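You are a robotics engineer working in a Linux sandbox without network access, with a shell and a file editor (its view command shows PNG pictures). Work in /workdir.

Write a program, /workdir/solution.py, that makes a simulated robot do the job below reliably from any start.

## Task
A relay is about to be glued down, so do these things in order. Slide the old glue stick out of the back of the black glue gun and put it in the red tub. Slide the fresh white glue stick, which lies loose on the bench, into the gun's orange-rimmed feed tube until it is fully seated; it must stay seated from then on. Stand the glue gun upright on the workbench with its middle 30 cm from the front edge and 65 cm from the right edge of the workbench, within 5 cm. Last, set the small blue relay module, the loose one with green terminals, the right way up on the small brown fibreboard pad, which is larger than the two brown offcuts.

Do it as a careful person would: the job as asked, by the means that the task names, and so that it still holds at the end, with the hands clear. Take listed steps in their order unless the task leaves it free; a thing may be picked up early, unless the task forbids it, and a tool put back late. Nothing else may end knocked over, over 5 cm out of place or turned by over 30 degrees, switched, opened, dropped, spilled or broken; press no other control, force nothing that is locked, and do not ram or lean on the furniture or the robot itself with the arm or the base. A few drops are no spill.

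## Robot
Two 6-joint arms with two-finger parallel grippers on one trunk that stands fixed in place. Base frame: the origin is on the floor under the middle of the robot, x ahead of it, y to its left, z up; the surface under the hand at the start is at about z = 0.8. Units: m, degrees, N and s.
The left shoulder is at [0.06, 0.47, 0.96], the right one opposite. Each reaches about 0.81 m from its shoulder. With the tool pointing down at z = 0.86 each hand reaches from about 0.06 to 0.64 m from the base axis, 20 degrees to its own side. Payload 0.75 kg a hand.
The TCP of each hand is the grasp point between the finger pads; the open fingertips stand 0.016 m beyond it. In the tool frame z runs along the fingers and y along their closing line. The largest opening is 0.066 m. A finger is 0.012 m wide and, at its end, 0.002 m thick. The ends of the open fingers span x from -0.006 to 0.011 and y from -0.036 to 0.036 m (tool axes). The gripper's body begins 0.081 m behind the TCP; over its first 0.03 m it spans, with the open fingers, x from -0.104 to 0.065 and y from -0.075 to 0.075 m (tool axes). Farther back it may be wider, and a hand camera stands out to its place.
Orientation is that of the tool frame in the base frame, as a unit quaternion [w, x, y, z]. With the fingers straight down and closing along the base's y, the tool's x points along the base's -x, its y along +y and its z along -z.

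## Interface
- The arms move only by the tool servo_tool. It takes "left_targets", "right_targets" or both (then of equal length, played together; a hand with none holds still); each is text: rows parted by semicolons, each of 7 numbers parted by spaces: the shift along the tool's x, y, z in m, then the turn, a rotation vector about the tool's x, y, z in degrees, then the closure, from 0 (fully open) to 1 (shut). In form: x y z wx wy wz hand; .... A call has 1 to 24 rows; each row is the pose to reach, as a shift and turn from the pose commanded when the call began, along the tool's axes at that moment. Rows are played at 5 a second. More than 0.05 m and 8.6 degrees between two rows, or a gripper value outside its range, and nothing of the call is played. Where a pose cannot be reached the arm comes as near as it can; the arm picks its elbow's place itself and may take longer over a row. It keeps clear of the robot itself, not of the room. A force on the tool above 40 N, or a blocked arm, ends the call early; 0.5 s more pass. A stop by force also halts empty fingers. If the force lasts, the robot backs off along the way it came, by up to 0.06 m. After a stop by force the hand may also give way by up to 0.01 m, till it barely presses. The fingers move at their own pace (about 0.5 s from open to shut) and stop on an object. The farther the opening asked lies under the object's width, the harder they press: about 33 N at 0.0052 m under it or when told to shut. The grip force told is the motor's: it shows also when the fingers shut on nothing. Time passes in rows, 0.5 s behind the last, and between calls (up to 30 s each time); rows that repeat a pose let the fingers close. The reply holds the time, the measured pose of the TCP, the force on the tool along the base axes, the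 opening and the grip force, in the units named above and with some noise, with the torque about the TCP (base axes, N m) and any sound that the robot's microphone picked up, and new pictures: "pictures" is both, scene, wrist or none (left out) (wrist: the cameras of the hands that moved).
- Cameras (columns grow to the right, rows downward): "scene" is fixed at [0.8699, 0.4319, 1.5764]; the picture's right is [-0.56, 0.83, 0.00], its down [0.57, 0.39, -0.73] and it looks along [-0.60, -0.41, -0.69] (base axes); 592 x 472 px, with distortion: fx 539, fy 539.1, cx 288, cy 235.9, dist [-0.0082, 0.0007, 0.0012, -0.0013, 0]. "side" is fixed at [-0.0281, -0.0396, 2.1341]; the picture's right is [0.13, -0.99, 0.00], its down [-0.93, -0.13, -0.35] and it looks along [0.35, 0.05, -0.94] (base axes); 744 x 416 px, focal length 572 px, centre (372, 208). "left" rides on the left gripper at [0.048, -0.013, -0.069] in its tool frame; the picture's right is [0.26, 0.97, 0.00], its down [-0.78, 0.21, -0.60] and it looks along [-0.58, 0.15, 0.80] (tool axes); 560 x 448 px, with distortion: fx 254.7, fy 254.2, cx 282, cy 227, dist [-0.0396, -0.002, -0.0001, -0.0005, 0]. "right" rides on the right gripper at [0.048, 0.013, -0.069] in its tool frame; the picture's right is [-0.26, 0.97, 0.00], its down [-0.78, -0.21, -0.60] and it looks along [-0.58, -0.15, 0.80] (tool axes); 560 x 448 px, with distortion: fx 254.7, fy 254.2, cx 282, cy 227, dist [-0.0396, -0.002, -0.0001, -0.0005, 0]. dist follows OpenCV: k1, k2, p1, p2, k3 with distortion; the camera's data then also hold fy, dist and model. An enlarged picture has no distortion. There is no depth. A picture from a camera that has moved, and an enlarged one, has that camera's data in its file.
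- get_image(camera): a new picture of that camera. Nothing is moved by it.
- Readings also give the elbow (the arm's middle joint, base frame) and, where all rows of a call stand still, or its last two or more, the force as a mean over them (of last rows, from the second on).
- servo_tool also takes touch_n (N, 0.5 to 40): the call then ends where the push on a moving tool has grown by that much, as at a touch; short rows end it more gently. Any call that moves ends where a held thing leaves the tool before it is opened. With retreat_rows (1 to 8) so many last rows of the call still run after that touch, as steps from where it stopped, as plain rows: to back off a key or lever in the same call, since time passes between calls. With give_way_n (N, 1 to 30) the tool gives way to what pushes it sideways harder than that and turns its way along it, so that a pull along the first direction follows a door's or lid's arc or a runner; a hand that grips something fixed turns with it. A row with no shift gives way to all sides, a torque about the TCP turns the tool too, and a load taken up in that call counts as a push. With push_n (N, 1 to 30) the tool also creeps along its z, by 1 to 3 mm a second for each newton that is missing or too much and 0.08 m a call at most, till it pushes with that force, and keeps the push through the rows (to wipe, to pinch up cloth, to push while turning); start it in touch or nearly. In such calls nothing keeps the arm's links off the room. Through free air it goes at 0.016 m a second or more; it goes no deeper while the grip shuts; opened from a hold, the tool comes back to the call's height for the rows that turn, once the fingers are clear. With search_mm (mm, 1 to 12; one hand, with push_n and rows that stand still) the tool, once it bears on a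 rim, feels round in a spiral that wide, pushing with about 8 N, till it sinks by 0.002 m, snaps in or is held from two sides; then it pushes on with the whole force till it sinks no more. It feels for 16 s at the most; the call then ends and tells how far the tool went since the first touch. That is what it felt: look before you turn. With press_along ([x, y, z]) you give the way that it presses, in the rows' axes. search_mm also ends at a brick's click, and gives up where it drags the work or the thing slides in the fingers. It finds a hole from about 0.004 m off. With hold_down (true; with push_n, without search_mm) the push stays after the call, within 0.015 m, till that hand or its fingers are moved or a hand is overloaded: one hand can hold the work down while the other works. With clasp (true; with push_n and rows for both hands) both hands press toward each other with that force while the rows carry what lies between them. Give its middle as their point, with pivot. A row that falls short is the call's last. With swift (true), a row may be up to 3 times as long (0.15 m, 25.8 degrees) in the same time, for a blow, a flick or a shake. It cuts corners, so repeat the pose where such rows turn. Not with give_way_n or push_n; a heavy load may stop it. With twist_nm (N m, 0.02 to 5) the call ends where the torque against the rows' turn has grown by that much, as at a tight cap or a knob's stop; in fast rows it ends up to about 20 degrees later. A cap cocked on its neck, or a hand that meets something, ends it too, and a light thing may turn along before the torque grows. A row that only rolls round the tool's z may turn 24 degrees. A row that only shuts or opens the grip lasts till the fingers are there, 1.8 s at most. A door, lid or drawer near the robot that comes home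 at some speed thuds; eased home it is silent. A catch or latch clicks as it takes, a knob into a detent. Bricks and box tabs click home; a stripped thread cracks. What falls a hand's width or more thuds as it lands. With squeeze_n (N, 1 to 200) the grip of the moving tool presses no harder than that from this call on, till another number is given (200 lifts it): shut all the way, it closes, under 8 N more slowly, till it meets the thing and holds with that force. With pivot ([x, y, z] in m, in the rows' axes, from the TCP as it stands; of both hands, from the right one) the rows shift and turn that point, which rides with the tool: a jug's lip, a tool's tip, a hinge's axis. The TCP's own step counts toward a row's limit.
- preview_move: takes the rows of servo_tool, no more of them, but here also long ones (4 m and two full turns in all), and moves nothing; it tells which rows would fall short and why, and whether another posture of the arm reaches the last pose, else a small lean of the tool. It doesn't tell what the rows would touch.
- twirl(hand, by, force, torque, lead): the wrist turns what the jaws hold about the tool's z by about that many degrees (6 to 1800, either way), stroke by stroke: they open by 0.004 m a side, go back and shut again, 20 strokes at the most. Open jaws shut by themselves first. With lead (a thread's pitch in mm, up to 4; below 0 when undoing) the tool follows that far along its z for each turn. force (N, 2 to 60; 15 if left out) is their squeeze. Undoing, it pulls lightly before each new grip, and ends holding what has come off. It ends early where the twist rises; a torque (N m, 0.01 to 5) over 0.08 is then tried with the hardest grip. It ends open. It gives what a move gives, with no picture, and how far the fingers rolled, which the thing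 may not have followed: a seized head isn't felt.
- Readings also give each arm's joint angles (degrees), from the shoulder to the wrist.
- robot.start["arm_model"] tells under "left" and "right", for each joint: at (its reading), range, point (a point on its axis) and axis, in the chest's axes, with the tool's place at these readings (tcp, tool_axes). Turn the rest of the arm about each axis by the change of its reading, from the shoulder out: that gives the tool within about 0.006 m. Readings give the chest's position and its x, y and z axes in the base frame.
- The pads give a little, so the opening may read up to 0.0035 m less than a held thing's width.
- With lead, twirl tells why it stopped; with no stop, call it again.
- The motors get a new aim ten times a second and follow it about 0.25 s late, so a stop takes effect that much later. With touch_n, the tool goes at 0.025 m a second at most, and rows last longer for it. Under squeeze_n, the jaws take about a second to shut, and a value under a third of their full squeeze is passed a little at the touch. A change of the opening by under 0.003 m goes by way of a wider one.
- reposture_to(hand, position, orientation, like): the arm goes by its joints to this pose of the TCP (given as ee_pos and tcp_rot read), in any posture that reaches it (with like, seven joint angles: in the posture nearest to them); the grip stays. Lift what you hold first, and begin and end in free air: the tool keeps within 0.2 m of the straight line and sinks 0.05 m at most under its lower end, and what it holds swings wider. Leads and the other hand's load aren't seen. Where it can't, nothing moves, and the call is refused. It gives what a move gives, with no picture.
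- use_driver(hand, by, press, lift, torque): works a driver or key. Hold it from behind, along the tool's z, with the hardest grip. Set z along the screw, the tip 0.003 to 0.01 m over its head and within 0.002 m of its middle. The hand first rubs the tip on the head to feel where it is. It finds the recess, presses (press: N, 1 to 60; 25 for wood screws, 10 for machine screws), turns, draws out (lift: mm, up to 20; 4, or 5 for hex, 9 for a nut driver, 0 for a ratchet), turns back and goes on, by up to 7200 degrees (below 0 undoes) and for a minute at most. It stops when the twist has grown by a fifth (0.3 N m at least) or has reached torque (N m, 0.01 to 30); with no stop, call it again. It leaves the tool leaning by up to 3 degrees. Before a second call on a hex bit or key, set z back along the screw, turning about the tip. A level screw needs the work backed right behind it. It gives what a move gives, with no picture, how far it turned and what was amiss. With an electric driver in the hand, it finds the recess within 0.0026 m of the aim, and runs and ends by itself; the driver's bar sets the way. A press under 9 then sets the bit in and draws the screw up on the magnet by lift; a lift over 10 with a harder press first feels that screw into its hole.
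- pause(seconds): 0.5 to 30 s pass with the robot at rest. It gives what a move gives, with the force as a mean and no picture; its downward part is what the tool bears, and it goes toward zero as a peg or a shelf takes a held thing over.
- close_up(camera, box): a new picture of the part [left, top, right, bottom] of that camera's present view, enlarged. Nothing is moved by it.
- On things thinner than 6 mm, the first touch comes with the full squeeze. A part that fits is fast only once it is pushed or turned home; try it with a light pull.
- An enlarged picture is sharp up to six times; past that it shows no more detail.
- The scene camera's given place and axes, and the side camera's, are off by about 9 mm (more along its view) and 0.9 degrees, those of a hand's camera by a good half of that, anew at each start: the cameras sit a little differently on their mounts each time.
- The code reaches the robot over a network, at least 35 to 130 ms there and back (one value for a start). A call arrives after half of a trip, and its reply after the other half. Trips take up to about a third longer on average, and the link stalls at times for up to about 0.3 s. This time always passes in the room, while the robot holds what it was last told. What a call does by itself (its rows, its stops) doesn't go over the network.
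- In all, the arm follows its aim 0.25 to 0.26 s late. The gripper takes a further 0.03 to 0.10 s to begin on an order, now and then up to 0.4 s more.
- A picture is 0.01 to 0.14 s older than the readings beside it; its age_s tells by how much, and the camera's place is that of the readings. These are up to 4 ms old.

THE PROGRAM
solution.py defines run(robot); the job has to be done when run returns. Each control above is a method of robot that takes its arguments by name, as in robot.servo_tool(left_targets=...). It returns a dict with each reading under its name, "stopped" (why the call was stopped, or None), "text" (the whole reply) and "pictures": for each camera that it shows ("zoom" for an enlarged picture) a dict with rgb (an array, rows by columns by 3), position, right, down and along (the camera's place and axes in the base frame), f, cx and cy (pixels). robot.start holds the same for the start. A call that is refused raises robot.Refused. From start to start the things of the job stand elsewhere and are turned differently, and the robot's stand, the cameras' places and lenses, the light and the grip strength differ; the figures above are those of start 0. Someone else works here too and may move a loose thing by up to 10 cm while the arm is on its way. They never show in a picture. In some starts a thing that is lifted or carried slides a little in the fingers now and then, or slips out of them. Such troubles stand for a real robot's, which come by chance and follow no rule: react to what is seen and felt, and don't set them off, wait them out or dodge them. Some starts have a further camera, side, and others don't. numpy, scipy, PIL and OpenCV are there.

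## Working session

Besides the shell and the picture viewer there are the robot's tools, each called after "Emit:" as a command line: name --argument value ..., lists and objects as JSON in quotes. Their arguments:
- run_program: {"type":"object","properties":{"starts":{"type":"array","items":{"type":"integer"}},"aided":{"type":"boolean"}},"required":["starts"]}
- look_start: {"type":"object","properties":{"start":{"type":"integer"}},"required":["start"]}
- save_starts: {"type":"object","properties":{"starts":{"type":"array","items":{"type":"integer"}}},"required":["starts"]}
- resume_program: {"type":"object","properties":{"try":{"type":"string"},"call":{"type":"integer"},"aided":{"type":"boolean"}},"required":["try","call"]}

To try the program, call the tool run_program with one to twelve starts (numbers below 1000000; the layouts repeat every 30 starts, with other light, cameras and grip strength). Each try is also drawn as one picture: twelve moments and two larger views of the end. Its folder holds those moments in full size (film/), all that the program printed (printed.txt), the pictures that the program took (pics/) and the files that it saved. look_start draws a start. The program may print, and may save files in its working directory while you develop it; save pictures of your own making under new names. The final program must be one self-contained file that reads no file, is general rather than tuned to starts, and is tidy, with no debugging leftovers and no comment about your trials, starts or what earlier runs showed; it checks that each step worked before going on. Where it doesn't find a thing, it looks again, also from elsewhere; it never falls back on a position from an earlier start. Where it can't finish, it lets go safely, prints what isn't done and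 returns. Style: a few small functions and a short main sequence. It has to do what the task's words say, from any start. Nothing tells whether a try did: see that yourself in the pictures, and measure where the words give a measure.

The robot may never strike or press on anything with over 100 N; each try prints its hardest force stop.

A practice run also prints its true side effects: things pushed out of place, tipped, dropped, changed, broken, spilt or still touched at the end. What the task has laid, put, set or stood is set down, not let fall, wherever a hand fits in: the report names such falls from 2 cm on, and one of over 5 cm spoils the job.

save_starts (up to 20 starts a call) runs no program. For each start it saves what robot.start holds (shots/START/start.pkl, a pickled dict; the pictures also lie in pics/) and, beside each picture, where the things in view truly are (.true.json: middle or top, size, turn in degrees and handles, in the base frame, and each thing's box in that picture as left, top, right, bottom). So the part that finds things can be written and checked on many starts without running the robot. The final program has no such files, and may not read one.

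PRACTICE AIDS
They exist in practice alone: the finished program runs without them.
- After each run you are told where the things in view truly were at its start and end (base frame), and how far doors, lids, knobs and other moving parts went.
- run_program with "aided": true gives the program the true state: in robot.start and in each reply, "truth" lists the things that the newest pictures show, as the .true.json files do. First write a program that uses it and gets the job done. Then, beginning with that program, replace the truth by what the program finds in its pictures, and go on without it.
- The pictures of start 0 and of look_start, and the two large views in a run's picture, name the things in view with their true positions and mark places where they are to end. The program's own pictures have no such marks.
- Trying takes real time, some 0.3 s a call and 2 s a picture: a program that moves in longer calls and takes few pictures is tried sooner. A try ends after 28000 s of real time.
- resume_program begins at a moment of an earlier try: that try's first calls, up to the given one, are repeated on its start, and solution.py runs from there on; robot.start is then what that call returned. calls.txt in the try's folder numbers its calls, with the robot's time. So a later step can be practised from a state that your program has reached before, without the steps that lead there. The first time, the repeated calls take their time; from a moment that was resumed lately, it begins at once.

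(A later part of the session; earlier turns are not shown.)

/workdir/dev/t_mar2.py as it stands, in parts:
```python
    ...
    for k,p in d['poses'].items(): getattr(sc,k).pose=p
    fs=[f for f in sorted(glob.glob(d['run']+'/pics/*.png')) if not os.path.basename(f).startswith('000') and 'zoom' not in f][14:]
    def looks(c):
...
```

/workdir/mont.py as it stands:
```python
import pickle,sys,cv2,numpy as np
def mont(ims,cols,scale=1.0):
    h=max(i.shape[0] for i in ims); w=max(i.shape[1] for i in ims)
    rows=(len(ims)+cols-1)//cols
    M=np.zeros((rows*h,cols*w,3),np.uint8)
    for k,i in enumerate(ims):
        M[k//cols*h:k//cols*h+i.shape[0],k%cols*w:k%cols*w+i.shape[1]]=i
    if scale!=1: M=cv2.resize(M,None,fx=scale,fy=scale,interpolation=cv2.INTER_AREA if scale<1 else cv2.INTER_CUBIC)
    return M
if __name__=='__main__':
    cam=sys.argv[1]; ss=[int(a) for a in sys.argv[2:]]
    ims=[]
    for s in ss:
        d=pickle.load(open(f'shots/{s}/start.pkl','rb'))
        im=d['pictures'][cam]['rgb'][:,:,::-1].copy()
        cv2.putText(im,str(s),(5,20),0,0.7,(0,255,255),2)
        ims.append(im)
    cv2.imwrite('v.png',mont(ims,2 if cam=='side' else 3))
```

Emit:
run_program --starts '[569771,755510,874257,431197,765056,756970,569222,694973,577804]'

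```text
start 569771: the program ran to its end; ended at 600 s after 357 calls; force stops 0; side effects: none; picture: runs/053_start569771/film.png
truly, at the start (base frame, m): hot glue stick middle [0.621, 0.046, 0.904], turned 113.0 degrees; spent cell tub middle [0.297, -0.237, 0.82], turned -66.0 degrees; hot glue stick middle [0.428, -0.122, 0.804], turned -22.0 degrees; glue gun feed tube top [0.608, 0.075, 0.866], turned -96.0 degrees; glue gun middle [0.619, 0.051, 0.86], turned 113.0 degrees; workbench middle [0.67, 0.16, 0.4], turned -90.0 degrees; relay module middle [0.348, -0.02, 0.808], turned -178.0 degrees; fibreboard mounting pad middle [0.417, 0.108, 0.803], turned -112.0 degrees; fan test button middle [0.538, 0.198, 0.825], slid to -0.0 (shut 0.0, open 0.002); speed dial middle [0.538, 0.255, 0.829], turned to 0.0 degrees (shut 0.0, open 240.0); red motor wire middle [0.607, 0.193, 0.838]; test button middle [0.566, -0.289, 0.823], slid to -0.0 (shut 0.0, open 0.002); charge switch middle [0.538, 0.305, 0.824], turned to -12.0 degrees (shut -12.0, open 12.0); glue gun trigger middle [0.618, 0.052, 0.839], turned to -0.0 degrees (shut 0.0, open 16.0); cell tester middle [0.58, -0.26, 0.815], turned -90.0 degrees; battery board middle [0.59, 0.235, 0.822], turned -90.0 degrees
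truly, at the end (base frame, m): hot glue stick middle [0.287, -0.233, 0.806], turned 81.0 degrees; spent cell tub middle [0.297, -0.237, 0.82], turned -66.0 degrees; hot glue stick middle [0.517, -0.079, 0.903], turned 179.0 degrees; glue gun feed tube top [0.486, -0.079, 0.864], turned -30.0 degrees; glue gun middle [0.512, -0.079, 0.858], turned 179.0 degrees; workbench middle [0.67, 0.16, 0.4], turned -90.0 degrees; relay module middle [0.42, 0.108, 0.814], turned -127.0 degrees; fibreboard mounting pad middle [0.417, 0.108, 0.803], turned -111.0 degrees; cap middle [0.365, -0.55, 0.929], turned -90.0 degrees; bottle of rinse water middle [0.365, -0.55, 0.868], turned -90.0 degrees; flux cleaning toothbrush middle [0.275, -0.6, 0.808], turned -82.0 degrees; lab beaker middle [0.38, -0.655, 0.847], turned -90.0 degrees; fibreboard offcut middle [0.53, 0.5, 0.801], turned -20.0 degrees; load switch middle [0.538, 0.35, 0.824], turned to -12.0 degrees (shut -12.0, open 12.0); charge switch middle [0.538, 0.305, 0.824], turned to -12.0 degrees (shut -12.0, open 12.0); test button middle [0.566, -0.289, 0.823], slid to -0.0 (shut 0.0, open 0.002)
truly, parts that move: fan test button slides from 0 (shut) to 2 (open) mm: -0 at the start, -0 to -0 on the way, -0 at the end; speed dial turns from 0 (shut) to 240 (open) degrees: 0 at the start, 0 to 0 on the way, 0 at the end; test button slides from 0 (shut) to 2 (open) mm: -0 at the start, -0 to -0 on the way, -0 at the end; charge switch turns from -12 (shut) to 12 (open) degrees: -12 at the start, -12 to -12 on the way, -12 at the end; glue gun trigger turns from 0 (shut) to 16 (open) degrees: -0 at the start, -0 to -0 on the way, -0 at the end; load switch turns from -12 (shut) to 12 (open) degrees: -12 at the start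, -12 to -12 on the way, -12 at the end; tester bay spring slides from -2 (shut) to 1 (open) mm: -1.6 at the start, -1.6 to -1.6 on the way, -1.6 at the end; centre holder bay spring slides from -2 (shut) to 1 (open) mm: -0.1 at the start, -0.1 to -0.1 on the way, -0.1 at the end
While trying to set the relay the right way up on the pad: the left hand does not see the relay where it was

start 755510: the program ran to its end; ended at 677 s after 382 calls; force stops 0; side effects: none; picture: runs/053_start755510/film.png
truly, at the start (base frame, m): hot glue stick middle [0.621, 0.096, 0.904], turned 113.0 degrees; spent cell tub middle [0.426, -0.331, 0.82], turned -69.0 degrees; hot glue stick middle [0.516, 0.002, 0.804], turned -88.0 degrees; glue gun feed tube top [0.608, 0.125, 0.866], turned -96.0 degrees; glue gun middle [0.619, 0.101, 0.86], turned 113.0 degrees; workbench middle [0.67, 0.21, 0.4], turned -90.0 degrees; relay module middle [0.245, -0.038, 0.808], turned 45.0 degrees; fibreboard mounting pad middle [0.346, 0.22, 0.803], turned 56.0 degrees; fan test button middle [0.538, 0.248, 0.825], slid to -0.0 (shut 0.0, open 0.002); test button middle [0.566, -0.239, 0.823], slid to -0.0 (shut 0.0, open 0.002); cell tester middle [0.579, -0.21, 0.815], turned -90.0 degrees; speed dial middle [0.538, 0.305, 0.829], turned to 0.0 degrees (shut 0.0, open 240.0); tester bay spring middle [0.605, -0.242, 0.822], slid to -0.0016 (shut -0.002, open 0.001); red motor wire middle [0.607, 0.243, 0.838]; glue gun trigger middle [0.618, 0.102, 0.839], turned to -0.0 degrees (shut 0.0, open 16.0); charge switch middle [0.538, 0.355, 0.824], turned to -12.0 degrees (shut -12.0, open 12.0)
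truly, at the end (base frame, m): hot glue stick middle [0.426, -0.329, 0.806], turned 80.0 degrees; spent cell tub middle [0.426, -0.331, 0.82], turned -69.0 degrees; hot glue stick middle [0.519, -0.03, 0.903], turned -1.0 degrees; glue gun middle [0.514, -0.03, 0.858], turned 180.0 degrees; workbench middle [0.67, 0.21, 0.4], turned -90.0 degrees; relay module middle [0.346, 0.221, 0.814], turned -65.0 degrees; fibreboard mounting pad middle [0.346, 0.22, 0.803], turned 56.0 degrees; cap middle [0.365, -0.5, 0.929], turned -90.0 degrees; bottle of rinse water middle [0.365, -0.5, 0.868], turned -90.0 degrees; flux cleaning toothbrush middle [0.275, -0.55, 0.808], turned -82.0 degrees; lab beaker middle [0.38, -0.605, 0.847], turned -90.0 degrees; load switch middle [0.538, 0.4, 0.824], turned to -12.0 degrees (shut -12.0, open 12.0); charge switch middle [0.538, 0.355, 0.824], turned to -12.0 degrees (shut -12.0, open 12.0); fibreboard offcut middle [0.53, 0.55, 0.801], turned -20.0 degrees; speed dial middle [0.538, 0.305, 0.829], turned to 0.0 degrees (shut 0.0, open 240.0); fan test button middle [0.538, 0.248, 0.825], slid to -0.0 (shut 0.0, open 0.002)
truly, parts that move: fan test button slides from 0 (shut) to 2 (open) mm: -0 at the start, -0 to -0 on the way, -0 at the end; test button slides from 0 (shut) to 2 (open) mm: -0 at the start, -0 to -0 on the way, -0 at the end; speed dial turns from 0 (shut) to 240 (open) degrees: 0 at the start, 0 to 0 on the way, 0 at the end; tester bay spring slides from -2 (shut) to 1 (open) mm: -1.6 at the start, -1.6 to -1.6 on the way, -1.6 at the end; glue gun trigger turns from 0 (shut) to 16 (open) degrees: -0 at the start, -0 to -0 on the way, -0 at the end; charge switch turns from -12 (shut) to 12 (open) degrees: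 -12 at the start, -12 to -12 on the way, -12 at the end; load switch turns from -12 (shut) to 12 (open) degrees: -12 at the start, -12 to -12 on the way, -12 at the end; front holder bay spring slides from -2 (shut) to 1 (open) mm: -0.1 at the start, -0.1 to -0.1 on the way, -0.1 at the end

start 874257: the program ran to its end; ended at 721 s after 404 calls; force stops 0; side effects: none; picture: runs/053_start874257/film.png
truly, at the start (base frame, m): hot glue stick middle [0.621, 0.046, 0.904], turned 113.0 degrees; spent cell tub middle [0.36, -0.257, 0.82], turned 0.0 degrees; hot glue stick middle [0.373, -0.121, 0.804], turned 89.0 degrees; glue gun feed tube top [0.608, 0.075, 0.866], turned -96.0 degrees; glue gun middle [0.619, 0.051, 0.86], turned 113.0 degrees; workbench middle [0.67, 0.16, 0.4], turned -90.0 degrees; relay module middle [0.284, -0.153, 0.808], turned -95.0 degrees; fibreboard mounting pad middle [0.362, 0.041, 0.803], turned -79.0 degrees; wired circuit board middle [0.61, 0.65, 0.81], turned -84.0 degrees; fibreboard offcut middle [0.53, 0.5, 0.801], turned -20.0 degrees; heatproof board middle [0.61, 0.64, 0.802], turned -90.0 degrees; reel of solder middle [0.628, 0.81, 0.814], turned -90.0 degrees; test button middle [0.566, -0.289, 0.823], slid to -0.0 (shut 0.0, open 0.002); fibreboard offcut middle [0.6, 0.488, 0.801], turned 20.0 degrees; cell tester middle [0.579, -0.26, 0.815], turned -90.0 degrees; soldering iron lead middle [0.622, 0.909, 0.806]
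truly, at the end (base frame, m): hot glue stick middle [0.361, -0.259, 0.806], turned -33.0 degrees; spent cell tub middle [0.36, -0.257, 0.82], turned 0.0 degrees; hot glue stick middle [0.513, -0.073, 0.903], turned -178.0 degrees; glue gun feed tube top [0.482, -0.074, 0.864], turned -27.0 degrees; glue gun middle [0.508, -0.074, 0.858], turned -178.0 degrees; workbench middle [0.67, 0.16, 0.4], turned -90.0 degrees; relay module middle [0.364, 0.041, 0.814], turned -18.0 degrees; fibreboard mounting pad middle [0.362, 0.041, 0.803], turned -79.0 degrees; cap middle [0.365, -0.55, 0.929], turned -90.0 degrees; bottle of rinse water middle [0.365, -0.55, 0.868], turned -90.0 degrees; flux cleaning toothbrush middle [0.275, -0.6, 0.808], turned -82.0 degrees; lab beaker middle [0.38, -0.655, 0.847], turned -90.0 degrees; fibreboard offcut middle [0.53, 0.5, 0.801], turned -20.0 degrees; load switch middle [0.538, 0.35, 0.824], turned to -12.0 degrees (shut -12.0, open 12.0); charge switch middle [0.538, 0.305, 0.824], turned to -12.0 degrees (shut -12.0, open 12.0); speed dial middle [0.538, 0.255, 0.829], turned to 0.0 degrees (shut 0.0, open 240.0)
truly, parts that move: test button slides from 0 (shut) to 2 (open) mm: -0 at the start, -0 to -0 on the way, -0 at the end; load switch turns from -12 (shut) to 12 (open) degrees: -12 at the start, -12 to -12 on the way, -12 at the end; charge switch turns from -12 (shut) to 12 (open) degrees: -12 at the start, -12 to -12 on the way, -12 at the end; speed dial turns from 0 (shut) to 240 (open) degrees: 0 at the start, 0 to 0 on the way, 0 at the end; fan test button slides from 0 (shut) to 2 (open) mm: -0 at the start, -0 to -0 on the way, -0 at the end; glue gun trigger turns from 0 (shut) to 16 (open) degrees: -0 at the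 start, -0 to -0 on the way, -0 at the end; centre holder bay spring slides from -2 (shut) to 1 (open) mm: -0.1 at the start, -0.1 to -0.1 on the way, -0.1 at the end; front holder bay spring slides from -2 (shut) to 1 (open) mm: -0.1 at the start, -0.1 to -0.1 on the way, -0.1 at the end
While trying to set the relay the right way up on the pad: the right hand does not see the relay where it was

start 431197: the program ran to its end; ended at 647 s after 369 calls; force stops 0; side effects: none; picture: runs/053_start431197/film.png
truly, at the start (base frame, m): hot glue stick middle [0.621, 0.046, 0.904], turned 113.0 degrees; spent cell tub middle [0.444, -0.344, 0.82], turned -45.0 degrees; hot glue stick middle [0.421, -0.054, 0.804], turned -50.0 degrees; glue gun feed tube top [0.608, 0.075, 0.866], turned -96.0 degrees; glue gun middle [0.619, 0.051, 0.86], turned 113.0 degrees; workbench middle [0.67, 0.16, 0.4], turned -90.0 degrees; relay module middle [0.254, -0.017, 0.808], turned 116.0 degrees; fibreboard mounting pad middle [0.308, 0.22, 0.803], turned -116.0 degrees; fan test button middle [0.538, 0.198, 0.825], slid to -0.0 (shut 0.0, open 0.002); speed dial middle [0.538, 0.255, 0.829], turned to 0.0 degrees (shut 0.0, open 240.0); glue gun trigger middle [0.618, 0.052, 0.839], turned to -0.0 degrees (shut 0.0, open 16.0); red motor wire middle [0.607, 0.193, 0.838]; charge switch middle [0.538, 0.305, 0.824], turned to -12.0 degrees (shut -12.0, open 12.0); battery board middle [0.59, 0.235, 0.822], turned -90.0 degrees; lithium cell with the torn sleeve middle [0.626, 0.126, 0.814], turned 92.0 degrees; black battery wire middle [0.626, 0.197, 0.831]
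truly, at the end (base frame, m): hot glue stick middle [0.444, -0.344, 0.806], turned 104.0 degrees; spent cell tub middle [0.445, -0.343, 0.82], turned -45.0 degrees; hot glue stick middle [0.513, -0.081, 0.903], turned -5.0 degrees; glue gun feed tube top [0.482, -0.078, 0.864], turned -34.0 degrees; glue gun middle [0.509, -0.08, 0.858], turned 174.0 degrees; workbench middle [0.67, 0.16, 0.4], turned -90.0 degrees; relay module middle [0.309, 0.219, 0.814], turned 64.0 degrees; fibreboard mounting pad middle [0.308, 0.22, 0.803], turned -116.0 degrees; cap middle [0.365, -0.55, 0.929], turned -90.0 degrees; bottle of rinse water middle [0.365, -0.55, 0.868], turned -90.0 degrees; flux cleaning toothbrush middle [0.275, -0.6, 0.808], turned -82.0 degrees; lab beaker middle [0.38, -0.655, 0.847], turned -90.0 degrees; fibreboard offcut middle [0.53, 0.5, 0.801], turned -20.0 degrees; load switch middle [0.538, 0.35, 0.824], turned to -12.0 degrees (shut -12.0, open 12.0); charge switch middle [0.538, 0.305, 0.824], turned to -12.0 degrees (shut -12.0, open 12.0); speed dial middle [0.538, 0.255, 0.829], turned to 0.0 degrees (shut 0.0, open 240.0)
truly, parts that move: fan test button slides from 0 (shut) to 2 (open) mm: -0 at the start, -0 to -0 on the way, -0 at the end; speed dial turns from 0 (shut) to 240 (open) degrees: 0 at the start, 0 to 0 on the way, 0 at the end; glue gun trigger turns from 0 (shut) to 16 (open) degrees: -0 at the start, -0 to -0 on the way, -0 at the end; charge switch turns from -12 (shut) to 12 (open) degrees: -12 at the start, -12 to -12 on the way, -12 at the end; load switch turns from -12 (shut) to 12 (open) degrees: -12 at the start, -12 to -12 on the way, -12 at the end; test button slides from 0 (shut) to 2 (open) mm: -0 at the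 start, -0 to -0 on the way, -0 at the end; tester bay spring slides from -2 (shut) to 1 (open) mm: -1.6 at the start, -1.6 to -1.6 on the way, -1.6 at the end; centre holder bay spring slides from -2 (shut) to 1 (open) mm: -0.1 at the start, -0.1 to -0.1 on the way, -0.1 at the end

start 765056: the program ran to its end; ended at 669 s after 377 calls; force stops 0; side effects: none; picture: runs/053_start765056/film.png
truly, at the start (base frame, m): hot glue stick middle [0.621, 0.096, 0.904], turned 113.0 degrees; spent cell tub middle [0.278, -0.162, 0.82], turned 40.0 degrees; hot glue stick middle [0.508, 0.015, 0.804], turned 135.0 degrees; glue gun feed tube top [0.608, 0.125, 0.866], turned -96.0 degrees; glue gun middle [0.619, 0.101, 0.86], turned 113.0 degrees; workbench middle [0.67, 0.21, 0.4], turned -90.0 degrees; relay module middle [0.337, -0.035, 0.808], turned 160.0 degrees; fibreboard mounting pad middle [0.416, 0.222, 0.803], turned 91.0 degrees; fan test button middle [0.538, 0.248, 0.825], slid to -0.0 (shut 0.0, open 0.002); speed dial middle [0.538, 0.305, 0.829], turned to 0.0 degrees (shut 0.0, open 240.0); charge switch middle [0.538, 0.355, 0.824], turned to -12.0 degrees (shut -12.0, open 12.0); red motor wire middle [0.607, 0.243, 0.838]; battery board middle [0.59, 0.285, 0.822], turned -90.0 degrees; glue gun trigger middle [0.618, 0.102, 0.839], turned to -0.0 degrees (shut 0.0, open 16.0); load switch middle [0.538, 0.4, 0.824], turned to -12.0 degrees (shut -12.0, open 12.0); black battery wire middle [0.626, 0.248, 0.831]
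truly, at the end (base frame, m): hot glue stick middle [0.276, -0.171, 0.806], turned -173.0 degrees; spent cell tub middle [0.278, -0.162, 0.82], turned 40.0 degrees; hot glue stick middle [0.518, -0.031, 0.903], turned 0.0 degrees; glue gun feed tube top [0.487, -0.031, 0.864], turned -29.0 degrees; glue gun middle [0.514, -0.031, 0.858], turned -180.0 degrees; workbench middle [0.67, 0.21, 0.4], turned -90.0 degrees; relay module middle [0.416, 0.221, 0.814], turned 151.0 degrees; fibreboard mounting pad middle [0.416, 0.222, 0.803], turned 91.0 degrees; cap middle [0.365, -0.5, 0.929], turned -90.0 degrees; bottle of rinse water middle [0.365, -0.5, 0.868], turned -90.0 degrees; flux cleaning toothbrush middle [0.275, -0.55, 0.808], turned -82.0 degrees; lab beaker middle [0.38, -0.605, 0.847], turned -90.0 degrees; load switch middle [0.538, 0.4, 0.824], turned to -12.0 degrees (shut -12.0, open 12.0); charge switch middle [0.538, 0.355, 0.824], turned to -12.0 degrees (shut -12.0, open 12.0); fibreboard offcut middle [0.53, 0.55, 0.801], turned -20.0 degrees; speed dial middle [0.538, 0.305, 0.829], turned to 0.0 degrees (shut 0.0, open 240.0)
truly, parts that move: fan test button slides from 0 (shut) to 2 (open) mm: -0 at the start, -0 to -0 on the way, -0 at the end; speed dial turns from 0 (shut) to 240 (open) degrees: 0 at the start, 0 to 0 on the way, 0 at the end; charge switch turns from -12 (shut) to 12 (open) degrees: -12 at the start, -12 to -12 on the way, -12 at the end; glue gun trigger turns from 0 (shut) to 16 (open) degrees: -0 at the start, -0 to -0 on the way, -0 at the end; load switch turns from -12 (shut) to 12 (open) degrees: -12 at the start, -12 to -12 on the way, -12 at the end; test button slides from 0 (shut) to 2 (open) mm: -0 at the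 start, -0 to -0 on the way, -0 at the end; tester bay spring slides from -2 (shut) to 1 (open) mm: -1.6 at the start, -1.6 to -1.6 on the way, -1.6 at the end; front holder bay spring slides from -2 (shut) to 1 (open) mm: -0.1 at the start, -0.1 to -0.1 on the way, -0.1 at the end

start 756970: the program ran to its end; ended at 812 s after 445 calls; force stops 0; side effects: none; picture: runs/053_start756970/film.png
truly, at the start (base frame, m): hot glue stick middle [0.671, 0.096, 0.904], turned 113.0 degrees; spent cell tub middle [0.491, -0.232, 0.82], turned 136.0 degrees; hot glue stick middle [0.462, -0.021, 0.804], turned -97.0 degrees; glue gun feed tube top [0.658, 0.125, 0.866], turned -96.0 degrees; glue gun middle [0.669, 0.101, 0.86], turned 113.0 degrees; workbench middle [0.72, 0.21, 0.4], turned -90.0 degrees; relay module middle [0.328, 0.042, 0.808], turned -12.0 degrees; fibreboard mounting pad middle [0.404, 0.218, 0.803], turned 151.0 degrees; fan test button middle [0.588, 0.248, 0.825], slid to -0.0 (shut 0.0, open 0.002); speed dial middle [0.588, 0.305, 0.829], turned to 0.0 degrees (shut 0.0, open 240.0); charge switch middle [0.588, 0.355, 0.824], turned to -12.0 degrees (shut -12.0, open 12.0); red motor wire middle [0.657, 0.243, 0.838]; glue gun trigger middle [0.668, 0.102, 0.839], turned to -0.0 degrees (shut 0.0, open 16.0); battery board middle [0.64, 0.285, 0.822], turned -90.0 degrees; lithium cell with the torn sleeve middle [0.676, 0.176, 0.814], turned 92.0 degrees; black current sensor link wire middle [0.662, 0.24, 0.81]
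truly, at the end (base frame, m): hot glue stick middle [0.487, -0.235, 0.806], turned 168.0 degrees; spent cell tub middle [0.491, -0.232, 0.82], turned 136.0 degrees; hot glue stick middle [0.566, -0.034, 0.903], turned -28.0 degrees; glue gun feed tube top [0.539, -0.02, 0.864], turned -57.0 degrees; glue gun middle [0.562, -0.032, 0.858], turned 152.0 degrees; workbench middle [0.72, 0.21, 0.4], turned -90.0 degrees; relay module middle [0.405, 0.216, 0.814], turned -178.0 degrees; fibreboard mounting pad middle [0.404, 0.218, 0.803], turned 151.0 degrees; cap middle [0.415, -0.5, 0.929], turned -90.0 degrees; bottle of rinse water middle [0.415, -0.5, 0.868], turned -90.0 degrees; flux cleaning toothbrush middle [0.325, -0.55, 0.808], turned -82.0 degrees; lab beaker middle [0.43, -0.605, 0.847], turned -90.0 degrees; load switch middle [0.588, 0.4, 0.824], turned to -12.0 degrees (shut -12.0, open 12.0); charge switch middle [0.588, 0.355, 0.824], turned to -12.0 degrees (shut -12.0, open 12.0)
truly, parts that move: fan test button slides from 0 (shut) to 2 (open) mm: -0 at the start, -0 to -0 on the way, -0 at the end; speed dial turns from 0 (shut) to 240 (open) degrees: 0 at the start, 0 to 0 on the way, 0 at the end; charge switch turns from -12 (shut) to 12 (open) degrees: -12 at the start, -12 to -12 on the way, -12 at the end; glue gun trigger turns from 0 (shut) to 16 (open) degrees: -0 at the start, -0 to -0 on the way, -0 at the end; load switch turns from -12 (shut) to 12 (open) degrees: -12 at the start, -12 to -12 on the way, -12 at the end; test button slides from 0 (shut) to 2 (open) mm: -0 at the start, -0 to -0 on the way, -0 at the end; tester bay spring slides from -2 (shut) to 1 (open) mm: -1.6 at the start, -1.6 to -1.6 on the way, -1.6 at the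 end; centre holder bay spring slides from -2 (shut) to 1 (open) mm: -0.1 at the start, -0.1 to -0.1 on the way, -0.1 at the end
While trying to set the relay the right way up on the pad: the left hand does not see the relay where it was

start 569222: the program ran to its end; ended at 593 s after 333 calls; force stops 0; side effects: none; picture: runs/053_start569222/film.png
truly, at the start (base frame, m): hot glue stick middle [0.621, 0.046, 0.904], turned 113.0 degrees; spent cell tub middle [0.312, -0.344, 0.82], turned -142.0 degrees; hot glue stick middle [0.309, -0.018, 0.804], turned 147.0 degrees; glue gun feed tube top [0.608, 0.075, 0.866], turned -96.0 degrees; glue gun middle [0.619, 0.051, 0.86], turned 113.0 degrees; workbench middle [0.67, 0.16, 0.4], turned -90.0 degrees; relay module middle [0.303, -0.147, 0.808], turned -106.0 degrees; fibreboard mounting pad middle [0.421, 0.189, 0.803], turned 91.0 degrees; fan test button middle [0.538, 0.198, 0.825], slid to -0.0 (shut 0.0, open 0.002); speed dial middle [0.538, 0.255, 0.829], turned to 0.0 degrees (shut 0.0, open 240.0); test button middle [0.566, -0.289, 0.823], slid to -0.0 (shut 0.0, open 0.002); glue gun trigger middle [0.618, 0.052, 0.839], turned to -0.0 degrees (shut 0.0, open 16.0); cell tester middle [0.58, -0.26, 0.815], turned -90.0 degrees; red motor wire middle [0.607, 0.193, 0.838]; charge switch middle [0.538, 0.305, 0.824], turned to -12.0 degrees (shut -12.0, open 12.0); cap middle [0.365, -0.55, 0.929], turned -90.0 degrees
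truly, at the end (base frame, m): hot glue stick middle [0.312, -0.344, 0.806], turned -111.0 degrees; spent cell tub middle [0.312, -0.344, 0.82], turned -142.0 degrees; hot glue stick middle [0.516, -0.081, 0.903], turned -4.0 degrees; glue gun feed tube top [0.485, -0.08, 0.864], turned -32.0 degrees; glue gun middle [0.511, -0.081, 0.858], turned 177.0 degrees; workbench middle [0.67, 0.16, 0.4], turned -90.0 degrees; relay module middle [0.415, 0.185, 0.814], turned -58.0 degrees; fibreboard mounting pad middle [0.421, 0.189, 0.803], turned 91.0 degrees; cap middle [0.365, -0.55, 0.929], turned -90.0 degrees; bottle of rinse water middle [0.365, -0.55, 0.868], turned -90.0 degrees; flux cleaning toothbrush middle [0.275, -0.6, 0.808], turned -82.0 degrees; lab beaker middle [0.38, -0.655, 0.847], turned -90.0 degrees; load switch middle [0.538, 0.35, 0.824], turned to -12.0 degrees (shut -12.0, open 12.0); fibreboard offcut middle [0.53, 0.5, 0.801], turned -20.0 degrees; charge switch middle [0.538, 0.305, 0.824], turned to -12.0 degrees (shut -12.0, open 12.0); speed dial middle [0.538, 0.255, 0.829], turned to 0.0 degrees (shut 0.0, open 240.0)
truly, parts that move: fan test button slides from 0 (shut) to 2 (open) mm: -0 at the start, -0 to -0 on the way, -0 at the end; speed dial turns from 0 (shut) to 240 (open) degrees: 0 at the start, 0 to 0 on the way, 0 at the end; test button slides from 0 (shut) to 2 (open) mm: -0 at the start, -0 to -0 on the way, -0 at the end; glue gun trigger turns from 0 (shut) to 16 (open) degrees: -0 at the start, -0 to -0 on the way, -0 at the end; charge switch turns from -12 (shut) to 12 (open) degrees: -12 at the start, -12 to -12 on the way, -12 at the end; load switch turns from -12 (shut) to 12 (open) degrees: -12 at the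 start, -12 to -12 on the way, -12 at the end; centre holder bay spring slides from -2 (shut) to 1 (open) mm: -0.1 at the start, -0.1 to -0.1 on the way, -0.1 at the end; back holder bay spring slides from -2 (shut) to 1 (open) mm: -0.1 at the start, -0.1 to -0.1 on the way, -0.1 at the end

start 694973: the program ran to its end; ended at 653 s after 374 calls; force stops 0; side effects: none; picture: runs/053_start694973/film.png
truly, at the start (base frame, m): hot glue stick middle [0.671, 0.146, 0.904], turned 113.0 degrees; spent cell tub middle [0.496, -0.228, 0.82], turned -159.0 degrees; hot glue stick middle [0.331, 0.088, 0.804], turned -62.0 degrees; glue gun feed tube top [0.658, 0.175, 0.866], turned -96.0 degrees; glue gun middle [0.669, 0.151, 0.86], turned 113.0 degrees; workbench middle [0.72, 0.26, 0.4], turned -90.0 degrees; relay module middle [0.343, -0.009, 0.808], turned 42.0 degrees; fibreboard mounting pad middle [0.453, 0.242, 0.803], turned 43.0 degrees; fan test button middle [0.588, 0.298, 0.825], slid to -0.0 (shut 0.0, open 0.002); test button middle [0.616, -0.189, 0.823], slid to -0.0 (shut 0.0, open 0.002); speed dial middle [0.588, 0.355, 0.829], turned to 0.0 degrees (shut 0.0, open 240.0); cell tester middle [0.63, -0.16, 0.815], turned -90.0 degrees; cap middle [0.415, -0.45, 0.929], turned -90.0 degrees; glue gun trigger middle [0.668, 0.152, 0.839], turned to -0.0 degrees (shut 0.0, open 16.0); red motor wire middle [0.657, 0.293, 0.838]; charge switch middle [0.588, 0.405, 0.824], turned to -12.0 degrees (shut -12.0, open 12.0)
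truly, at the end (base frame, m): hot glue stick middle [0.492, -0.231, 0.806], turned -127.0 degrees; spent cell tub middle [0.496, -0.228, 0.82], turned -159.0 degrees; hot glue stick middle [0.562, 0.022, 0.903], turned -3.0 degrees; glue gun feed tube top [0.531, 0.024, 0.864], turned -32.0 degrees; glue gun middle [0.558, 0.023, 0.858], turned 177.0 degrees; workbench middle [0.72, 0.26, 0.4], turned -90.0 degrees; relay module middle [0.455, 0.242, 0.814], turned 134.0 degrees; fibreboard mounting pad middle [0.453, 0.242, 0.803], turned 43.0 degrees; cap middle [0.415, -0.45, 0.929], turned -90.0 degrees; bottle of rinse water middle [0.415, -0.45, 0.868], turned -90.0 degrees; flux cleaning toothbrush middle [0.325, -0.5, 0.808], turned -82.0 degrees; lab beaker middle [0.43, -0.555, 0.847], turned -90.0 degrees; load switch middle [0.588, 0.45, 0.824], turned to -12.0 degrees (shut -12.0, open 12.0); charge switch middle [0.588, 0.405, 0.824], turned to -12.0 degrees (shut -12.0, open 12.0); speed dial middle [0.588, 0.355, 0.829], turned to 0.0 degrees (shut 0.0, open 240.0)
truly, parts that move: fan test button slides from 0 (shut) to 2 (open) mm: -0 at the start, -0 to -0 on the way, -0 at the end; test button slides from 0 (shut) to 2 (open) mm: -0 at the start, -0 to -0 on the way, -0 at the end; speed dial turns from 0 (shut) to 240 (open) degrees: 0 at the start, 0 to 0 on the way, 0 at the end; glue gun trigger turns from 0 (shut) to 16 (open) degrees: -0 at the start, -0 to -0 on the way, -0 at the end; charge switch turns from -12 (shut) to 12 (open) degrees: -12 at the start, -12 to -12 on the way, -12 at the end; load switch turns from -12 (shut) to 12 (open) degrees: -12 at the start, -12 to -12 on the way, -12 at the end; tester bay spring slides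 from -2 (shut) to 1 (open) mm: -1.6 at the start, -1.6 to -1.6 on the way, -1.6 at the end; centre holder bay spring slides from -2 (shut) to 1 (open) mm: -0.1 at the start, -0.1 to -0.1 on the way, -0.1 at the end

start 577804: the program ran to its end; ended at 719 s after 412 calls; force stops 0; side effects: none; picture: runs/053_start577804/film.png
truly, at the start (base frame, m): hot glue stick middle [0.621, 0.096, 0.904], turned 113.0 degrees; spent cell tub middle [0.361, -0.151, 0.82], turned -176.0 degrees; hot glue stick middle [0.46, 0.026, 0.804], turned -44.0 degrees; glue gun feed tube top [0.608, 0.125, 0.866], turned -96.0 degrees; glue gun middle [0.619, 0.101, 0.86], turned 113.0 degrees; workbench middle [0.67, 0.21, 0.4], turned -90.0 degrees; relay module middle [0.297, 0.076, 0.808], turned 143.0 degrees; fibreboard mounting pad middle [0.416, 0.149, 0.803], turned -150.0 degrees; fan test button middle [0.538, 0.248, 0.825], slid to -0.0 (shut 0.0, open 0.002); speed dial middle [0.538, 0.305, 0.829], turned to 0.0 degrees (shut 0.0, open 240.0); test button middle [0.566, -0.239, 0.823], slid to -0.0 (shut 0.0, open 0.002); charge switch middle [0.538, 0.355, 0.824], turned to -12.0 degrees (shut -12.0, open 12.0); cell tester middle [0.579, -0.21, 0.815], turned -90.0 degrees; red motor wire middle [0.607, 0.243, 0.838]; battery board middle [0.59, 0.285, 0.822], turned -90.0 degrees; load switch middle [0.538, 0.4, 0.824], turned to -12.0 degrees (shut -12.0, open 12.0)
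truly, at the end (base frame, m): hot glue stick middle [0.362, -0.144, 0.806], turned 153.0 degrees; spent cell tub middle [0.361, -0.15, 0.82], turned -176.0 degrees; hot glue stick middle [0.517, -0.027, 0.903], turned -1.0 degrees; glue gun feed tube top [0.485, -0.027, 0.864], turned -30.0 degrees; glue gun middle [0.512, -0.027, 0.858], turned 179.0 degrees; workbench middle [0.67, 0.21, 0.4], turned -90.0 degrees; relay module middle [0.417, 0.147, 0.814], turned 178.0 degrees; fibreboard mounting pad middle [0.416, 0.149, 0.803], turned -150.0 degrees; cap middle [0.365, -0.5, 0.929], turned -90.0 degrees; bottle of rinse water middle [0.365, -0.5, 0.868], turned -90.0 degrees; flux cleaning toothbrush middle [0.275, -0.55, 0.808], turned -82.0 degrees; lab beaker middle [0.38, -0.605, 0.847], turned -90.0 degrees; load switch middle [0.538, 0.4, 0.824], turned to -12.0 degrees (shut -12.0, open 12.0); charge switch middle [0.538, 0.355, 0.824], turned to -12.0 degrees (shut -12.0, open 12.0); fibreboard offcut middle [0.53, 0.55, 0.801], turned -20.0 degrees; speed dial middle [0.538, 0.305, 0.829], turned to 0.0 degrees (shut 0.0, open 240.0)
truly, parts that move: fan test button slides from 0 (shut) to 2 (open) mm: -0 at the start, -0 to -0 on the way, -0 at the end; speed dial turns from 0 (shut) to 240 (open) degrees: 0 at the start, 0 to 0 on the way, 0 at the end; test button slides from 0 (shut) to 2 (open) mm: -0 at the start, -0 to -0 on the way, -0 at the end; charge switch turns from -12 (shut) to 12 (open) degrees: -12 at the start, -12 to -12 on the way, -12 at the end; load switch turns from -12 (shut) to 12 (open) degrees: -12 at the start, -12 to -12 on the way, -12 at the end; glue gun trigger turns from 0 (shut) to 16 (open) degrees: -0 at the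 start, -0 to -0 on the way, -0 at the end; tester bay spring slides from -2 (shut) to 1 (open) mm: -1.6 at the start, -1.6 to -1.6 on the way, -1.6 at the end; front holder bay spring slides from -2 (shut) to 1 (open) mm: -0.1 at the start, -0.1 to -0.1 on the way, -0.1 at the end
```

```bash
cd /workdir && python - <<'E'
import glob,cv2,os,numpy as np
from mont import mont
ims=[]
for r in sorted(glob.glob('runs/052_*')+glob.glob('runs/053_*')):
    im=cv2.imread(sorted(glob.glob(r+'/film/11_*.png'))[0]); im=cv2.resize(im[int(im.shape[0]*.2):],(400,256),interpolation=cv2.INTER_AREA); cv2.putText(im,r[14:],(5,24),0,0.7,(0,255,255),2); ims.append(im)
ims+=[0*ims[0]]*2
cv2.imwrite('v1.png',np.vstack([np.hstack(ims[i:i+5]) for i in range(0,20,5)]))
rows=[]
for n in (495515,461880,569771,874257,756970):
    r=glob.glob(f'runs/05*_start{n}')[0]
    fs=[f for f in sorted(glob.glob(r+'/pics/*.png')) if 'zoom' not in f]
    row=[]
    for f in fs[-15:-6]:
        im=cv2.resize(cv2.imread(f),(224,180),interpolation=cv2.INTER_AREA); cv2.putText(im,f'{n} '+os.path.basename(f)[:-4],(3,14),0,0.45,(0,0,255),1); row.append(im)
    rows.append(np.hstack(row))
cv2.imwrite('v2.png',np.vstack(rows))
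E
cmp solution.py final_v5.py && echo same; grep -n "#" solution.py; grep -c "Not done" runs/05[123]_*/printed.txt | grep -v ":0"
```

```text
same
24:# ---------------------------------------------------------------- geometry
125:# ---------------------------------------------------------------- arms
130:# How far each joint trails its order: degrees, and degrees per metre of the hand's leverage on it.
372:# ---------------------------------------------------------------- things
540:TIP = shift(STICK_LENGTH / 2, 0, STICK_RADIUS)  # a stick's leading end
541:MOUTH = shift(-0.0105, 0, 0.1135) @ spin(y=52)  # x runs into the gun's feed tube
578:# ---------------------------------------------------------------- sighting along the feed tube
629:# ---------------------------------------------------------------- planning
631:MIDDLE = np.array([0.42, 0.02, BENCH])  # both hands work well here
632:CORD = xyz(np.arange(-0.18, -0.07, 0.01), 0, 0.005)  # in the gun's frame
768:# ---------------------------------------------------------------- looking
770:# Hand places for looking over the bench: x, y (to the arm's own side), z, yaw (outward), lean.
919:# ---------------------------------------------------------------- handling
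1059:# ---------------------------------------------------------------- the steps
1060:# Each step looks first: it returns True if it sees its work done, and otherwise takes it further.
```

View /workdir/v1.png

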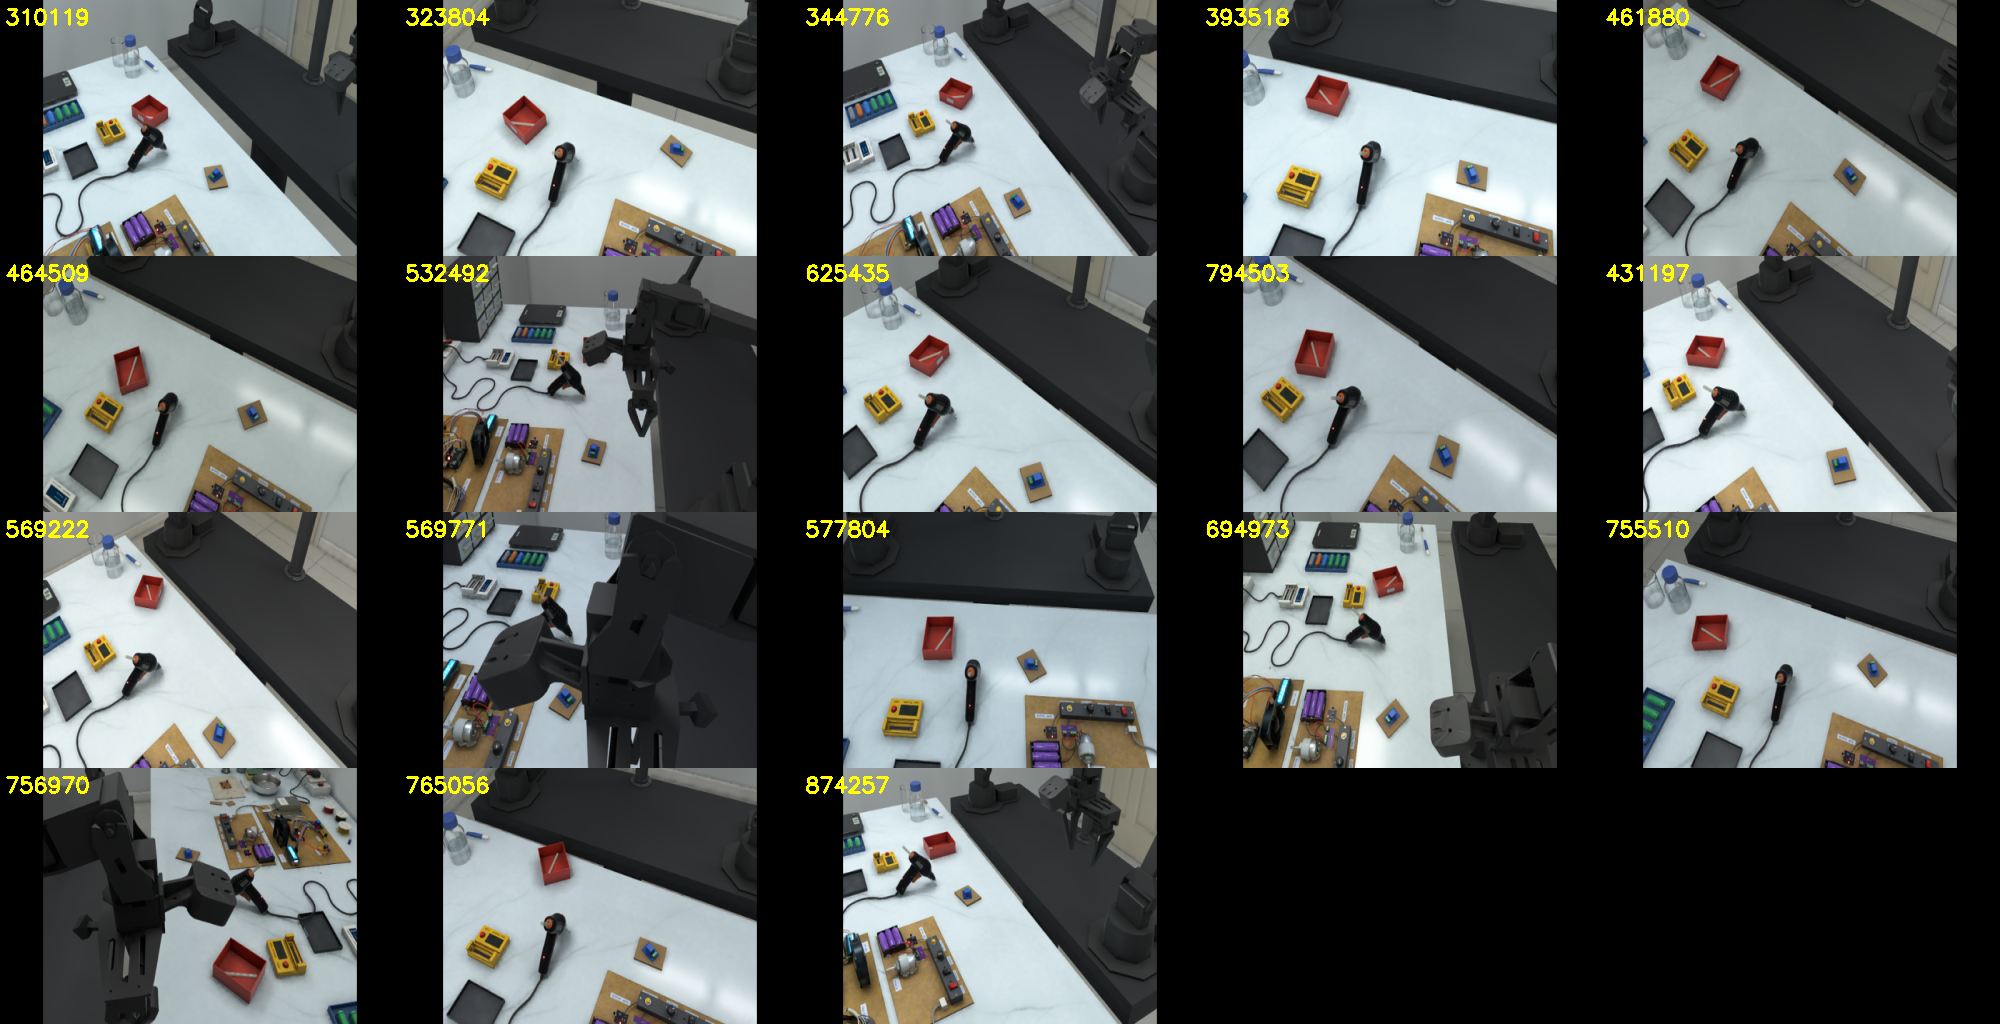

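View /workdir/v2.png

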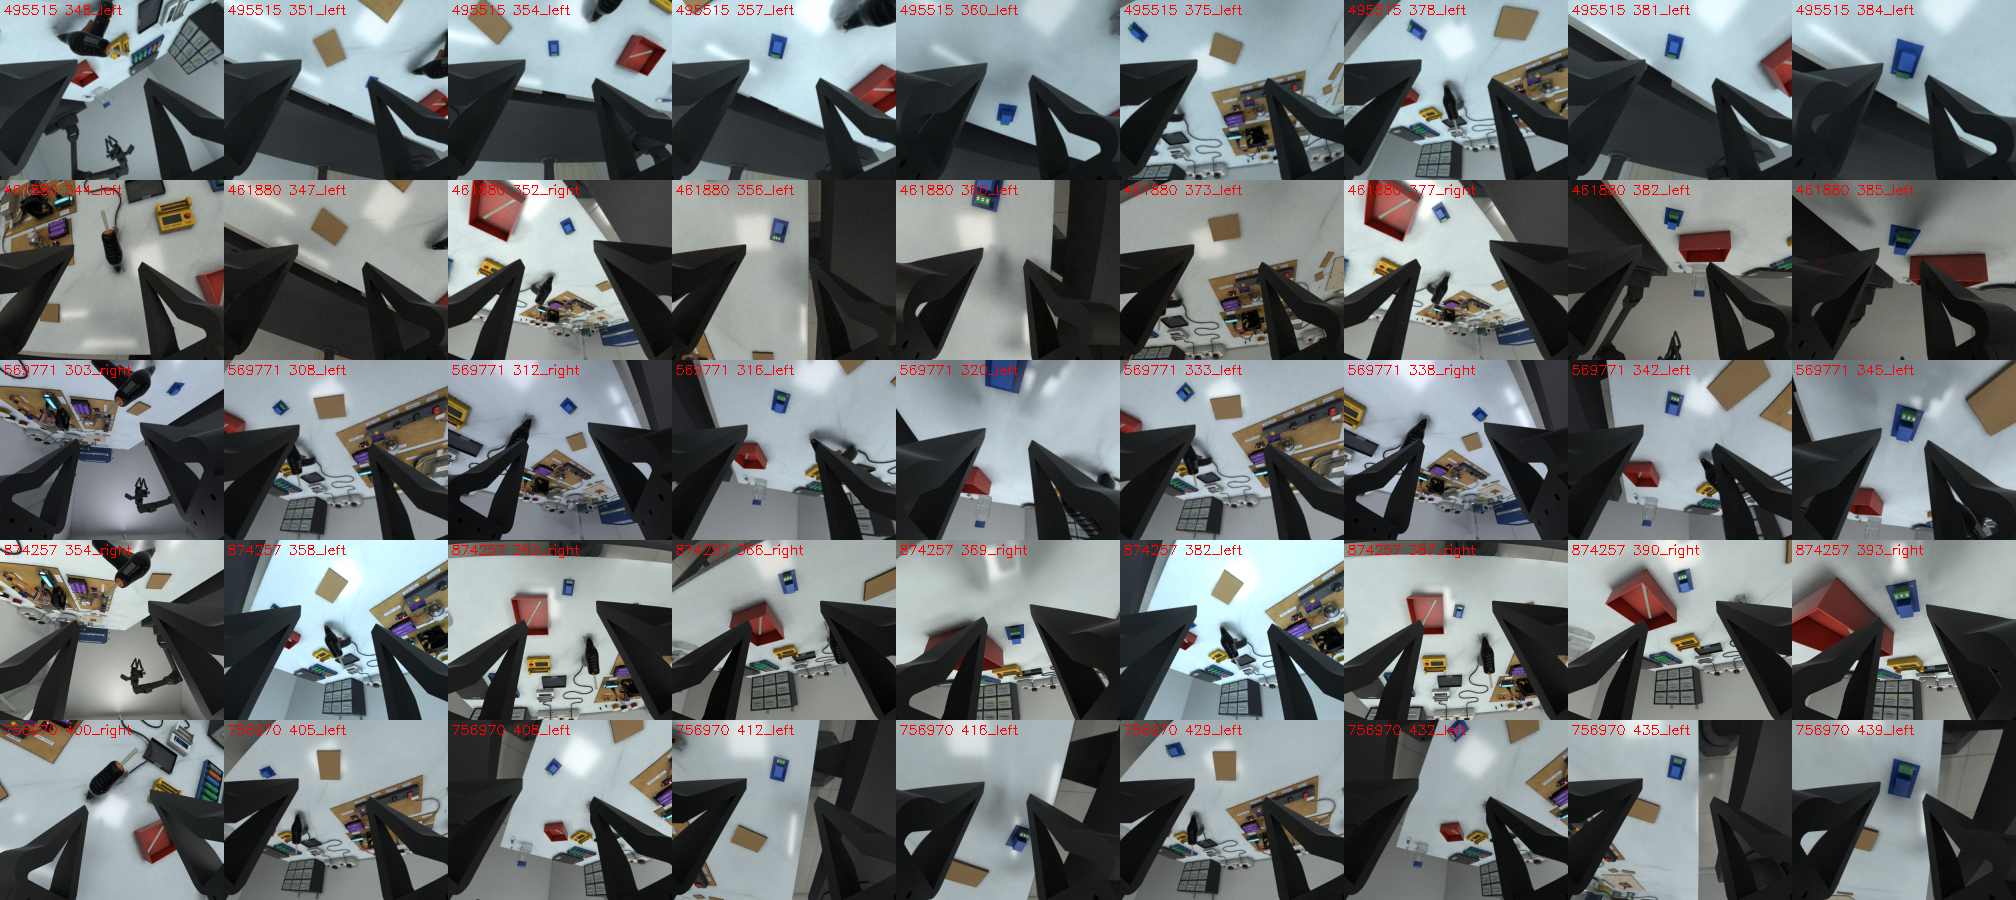

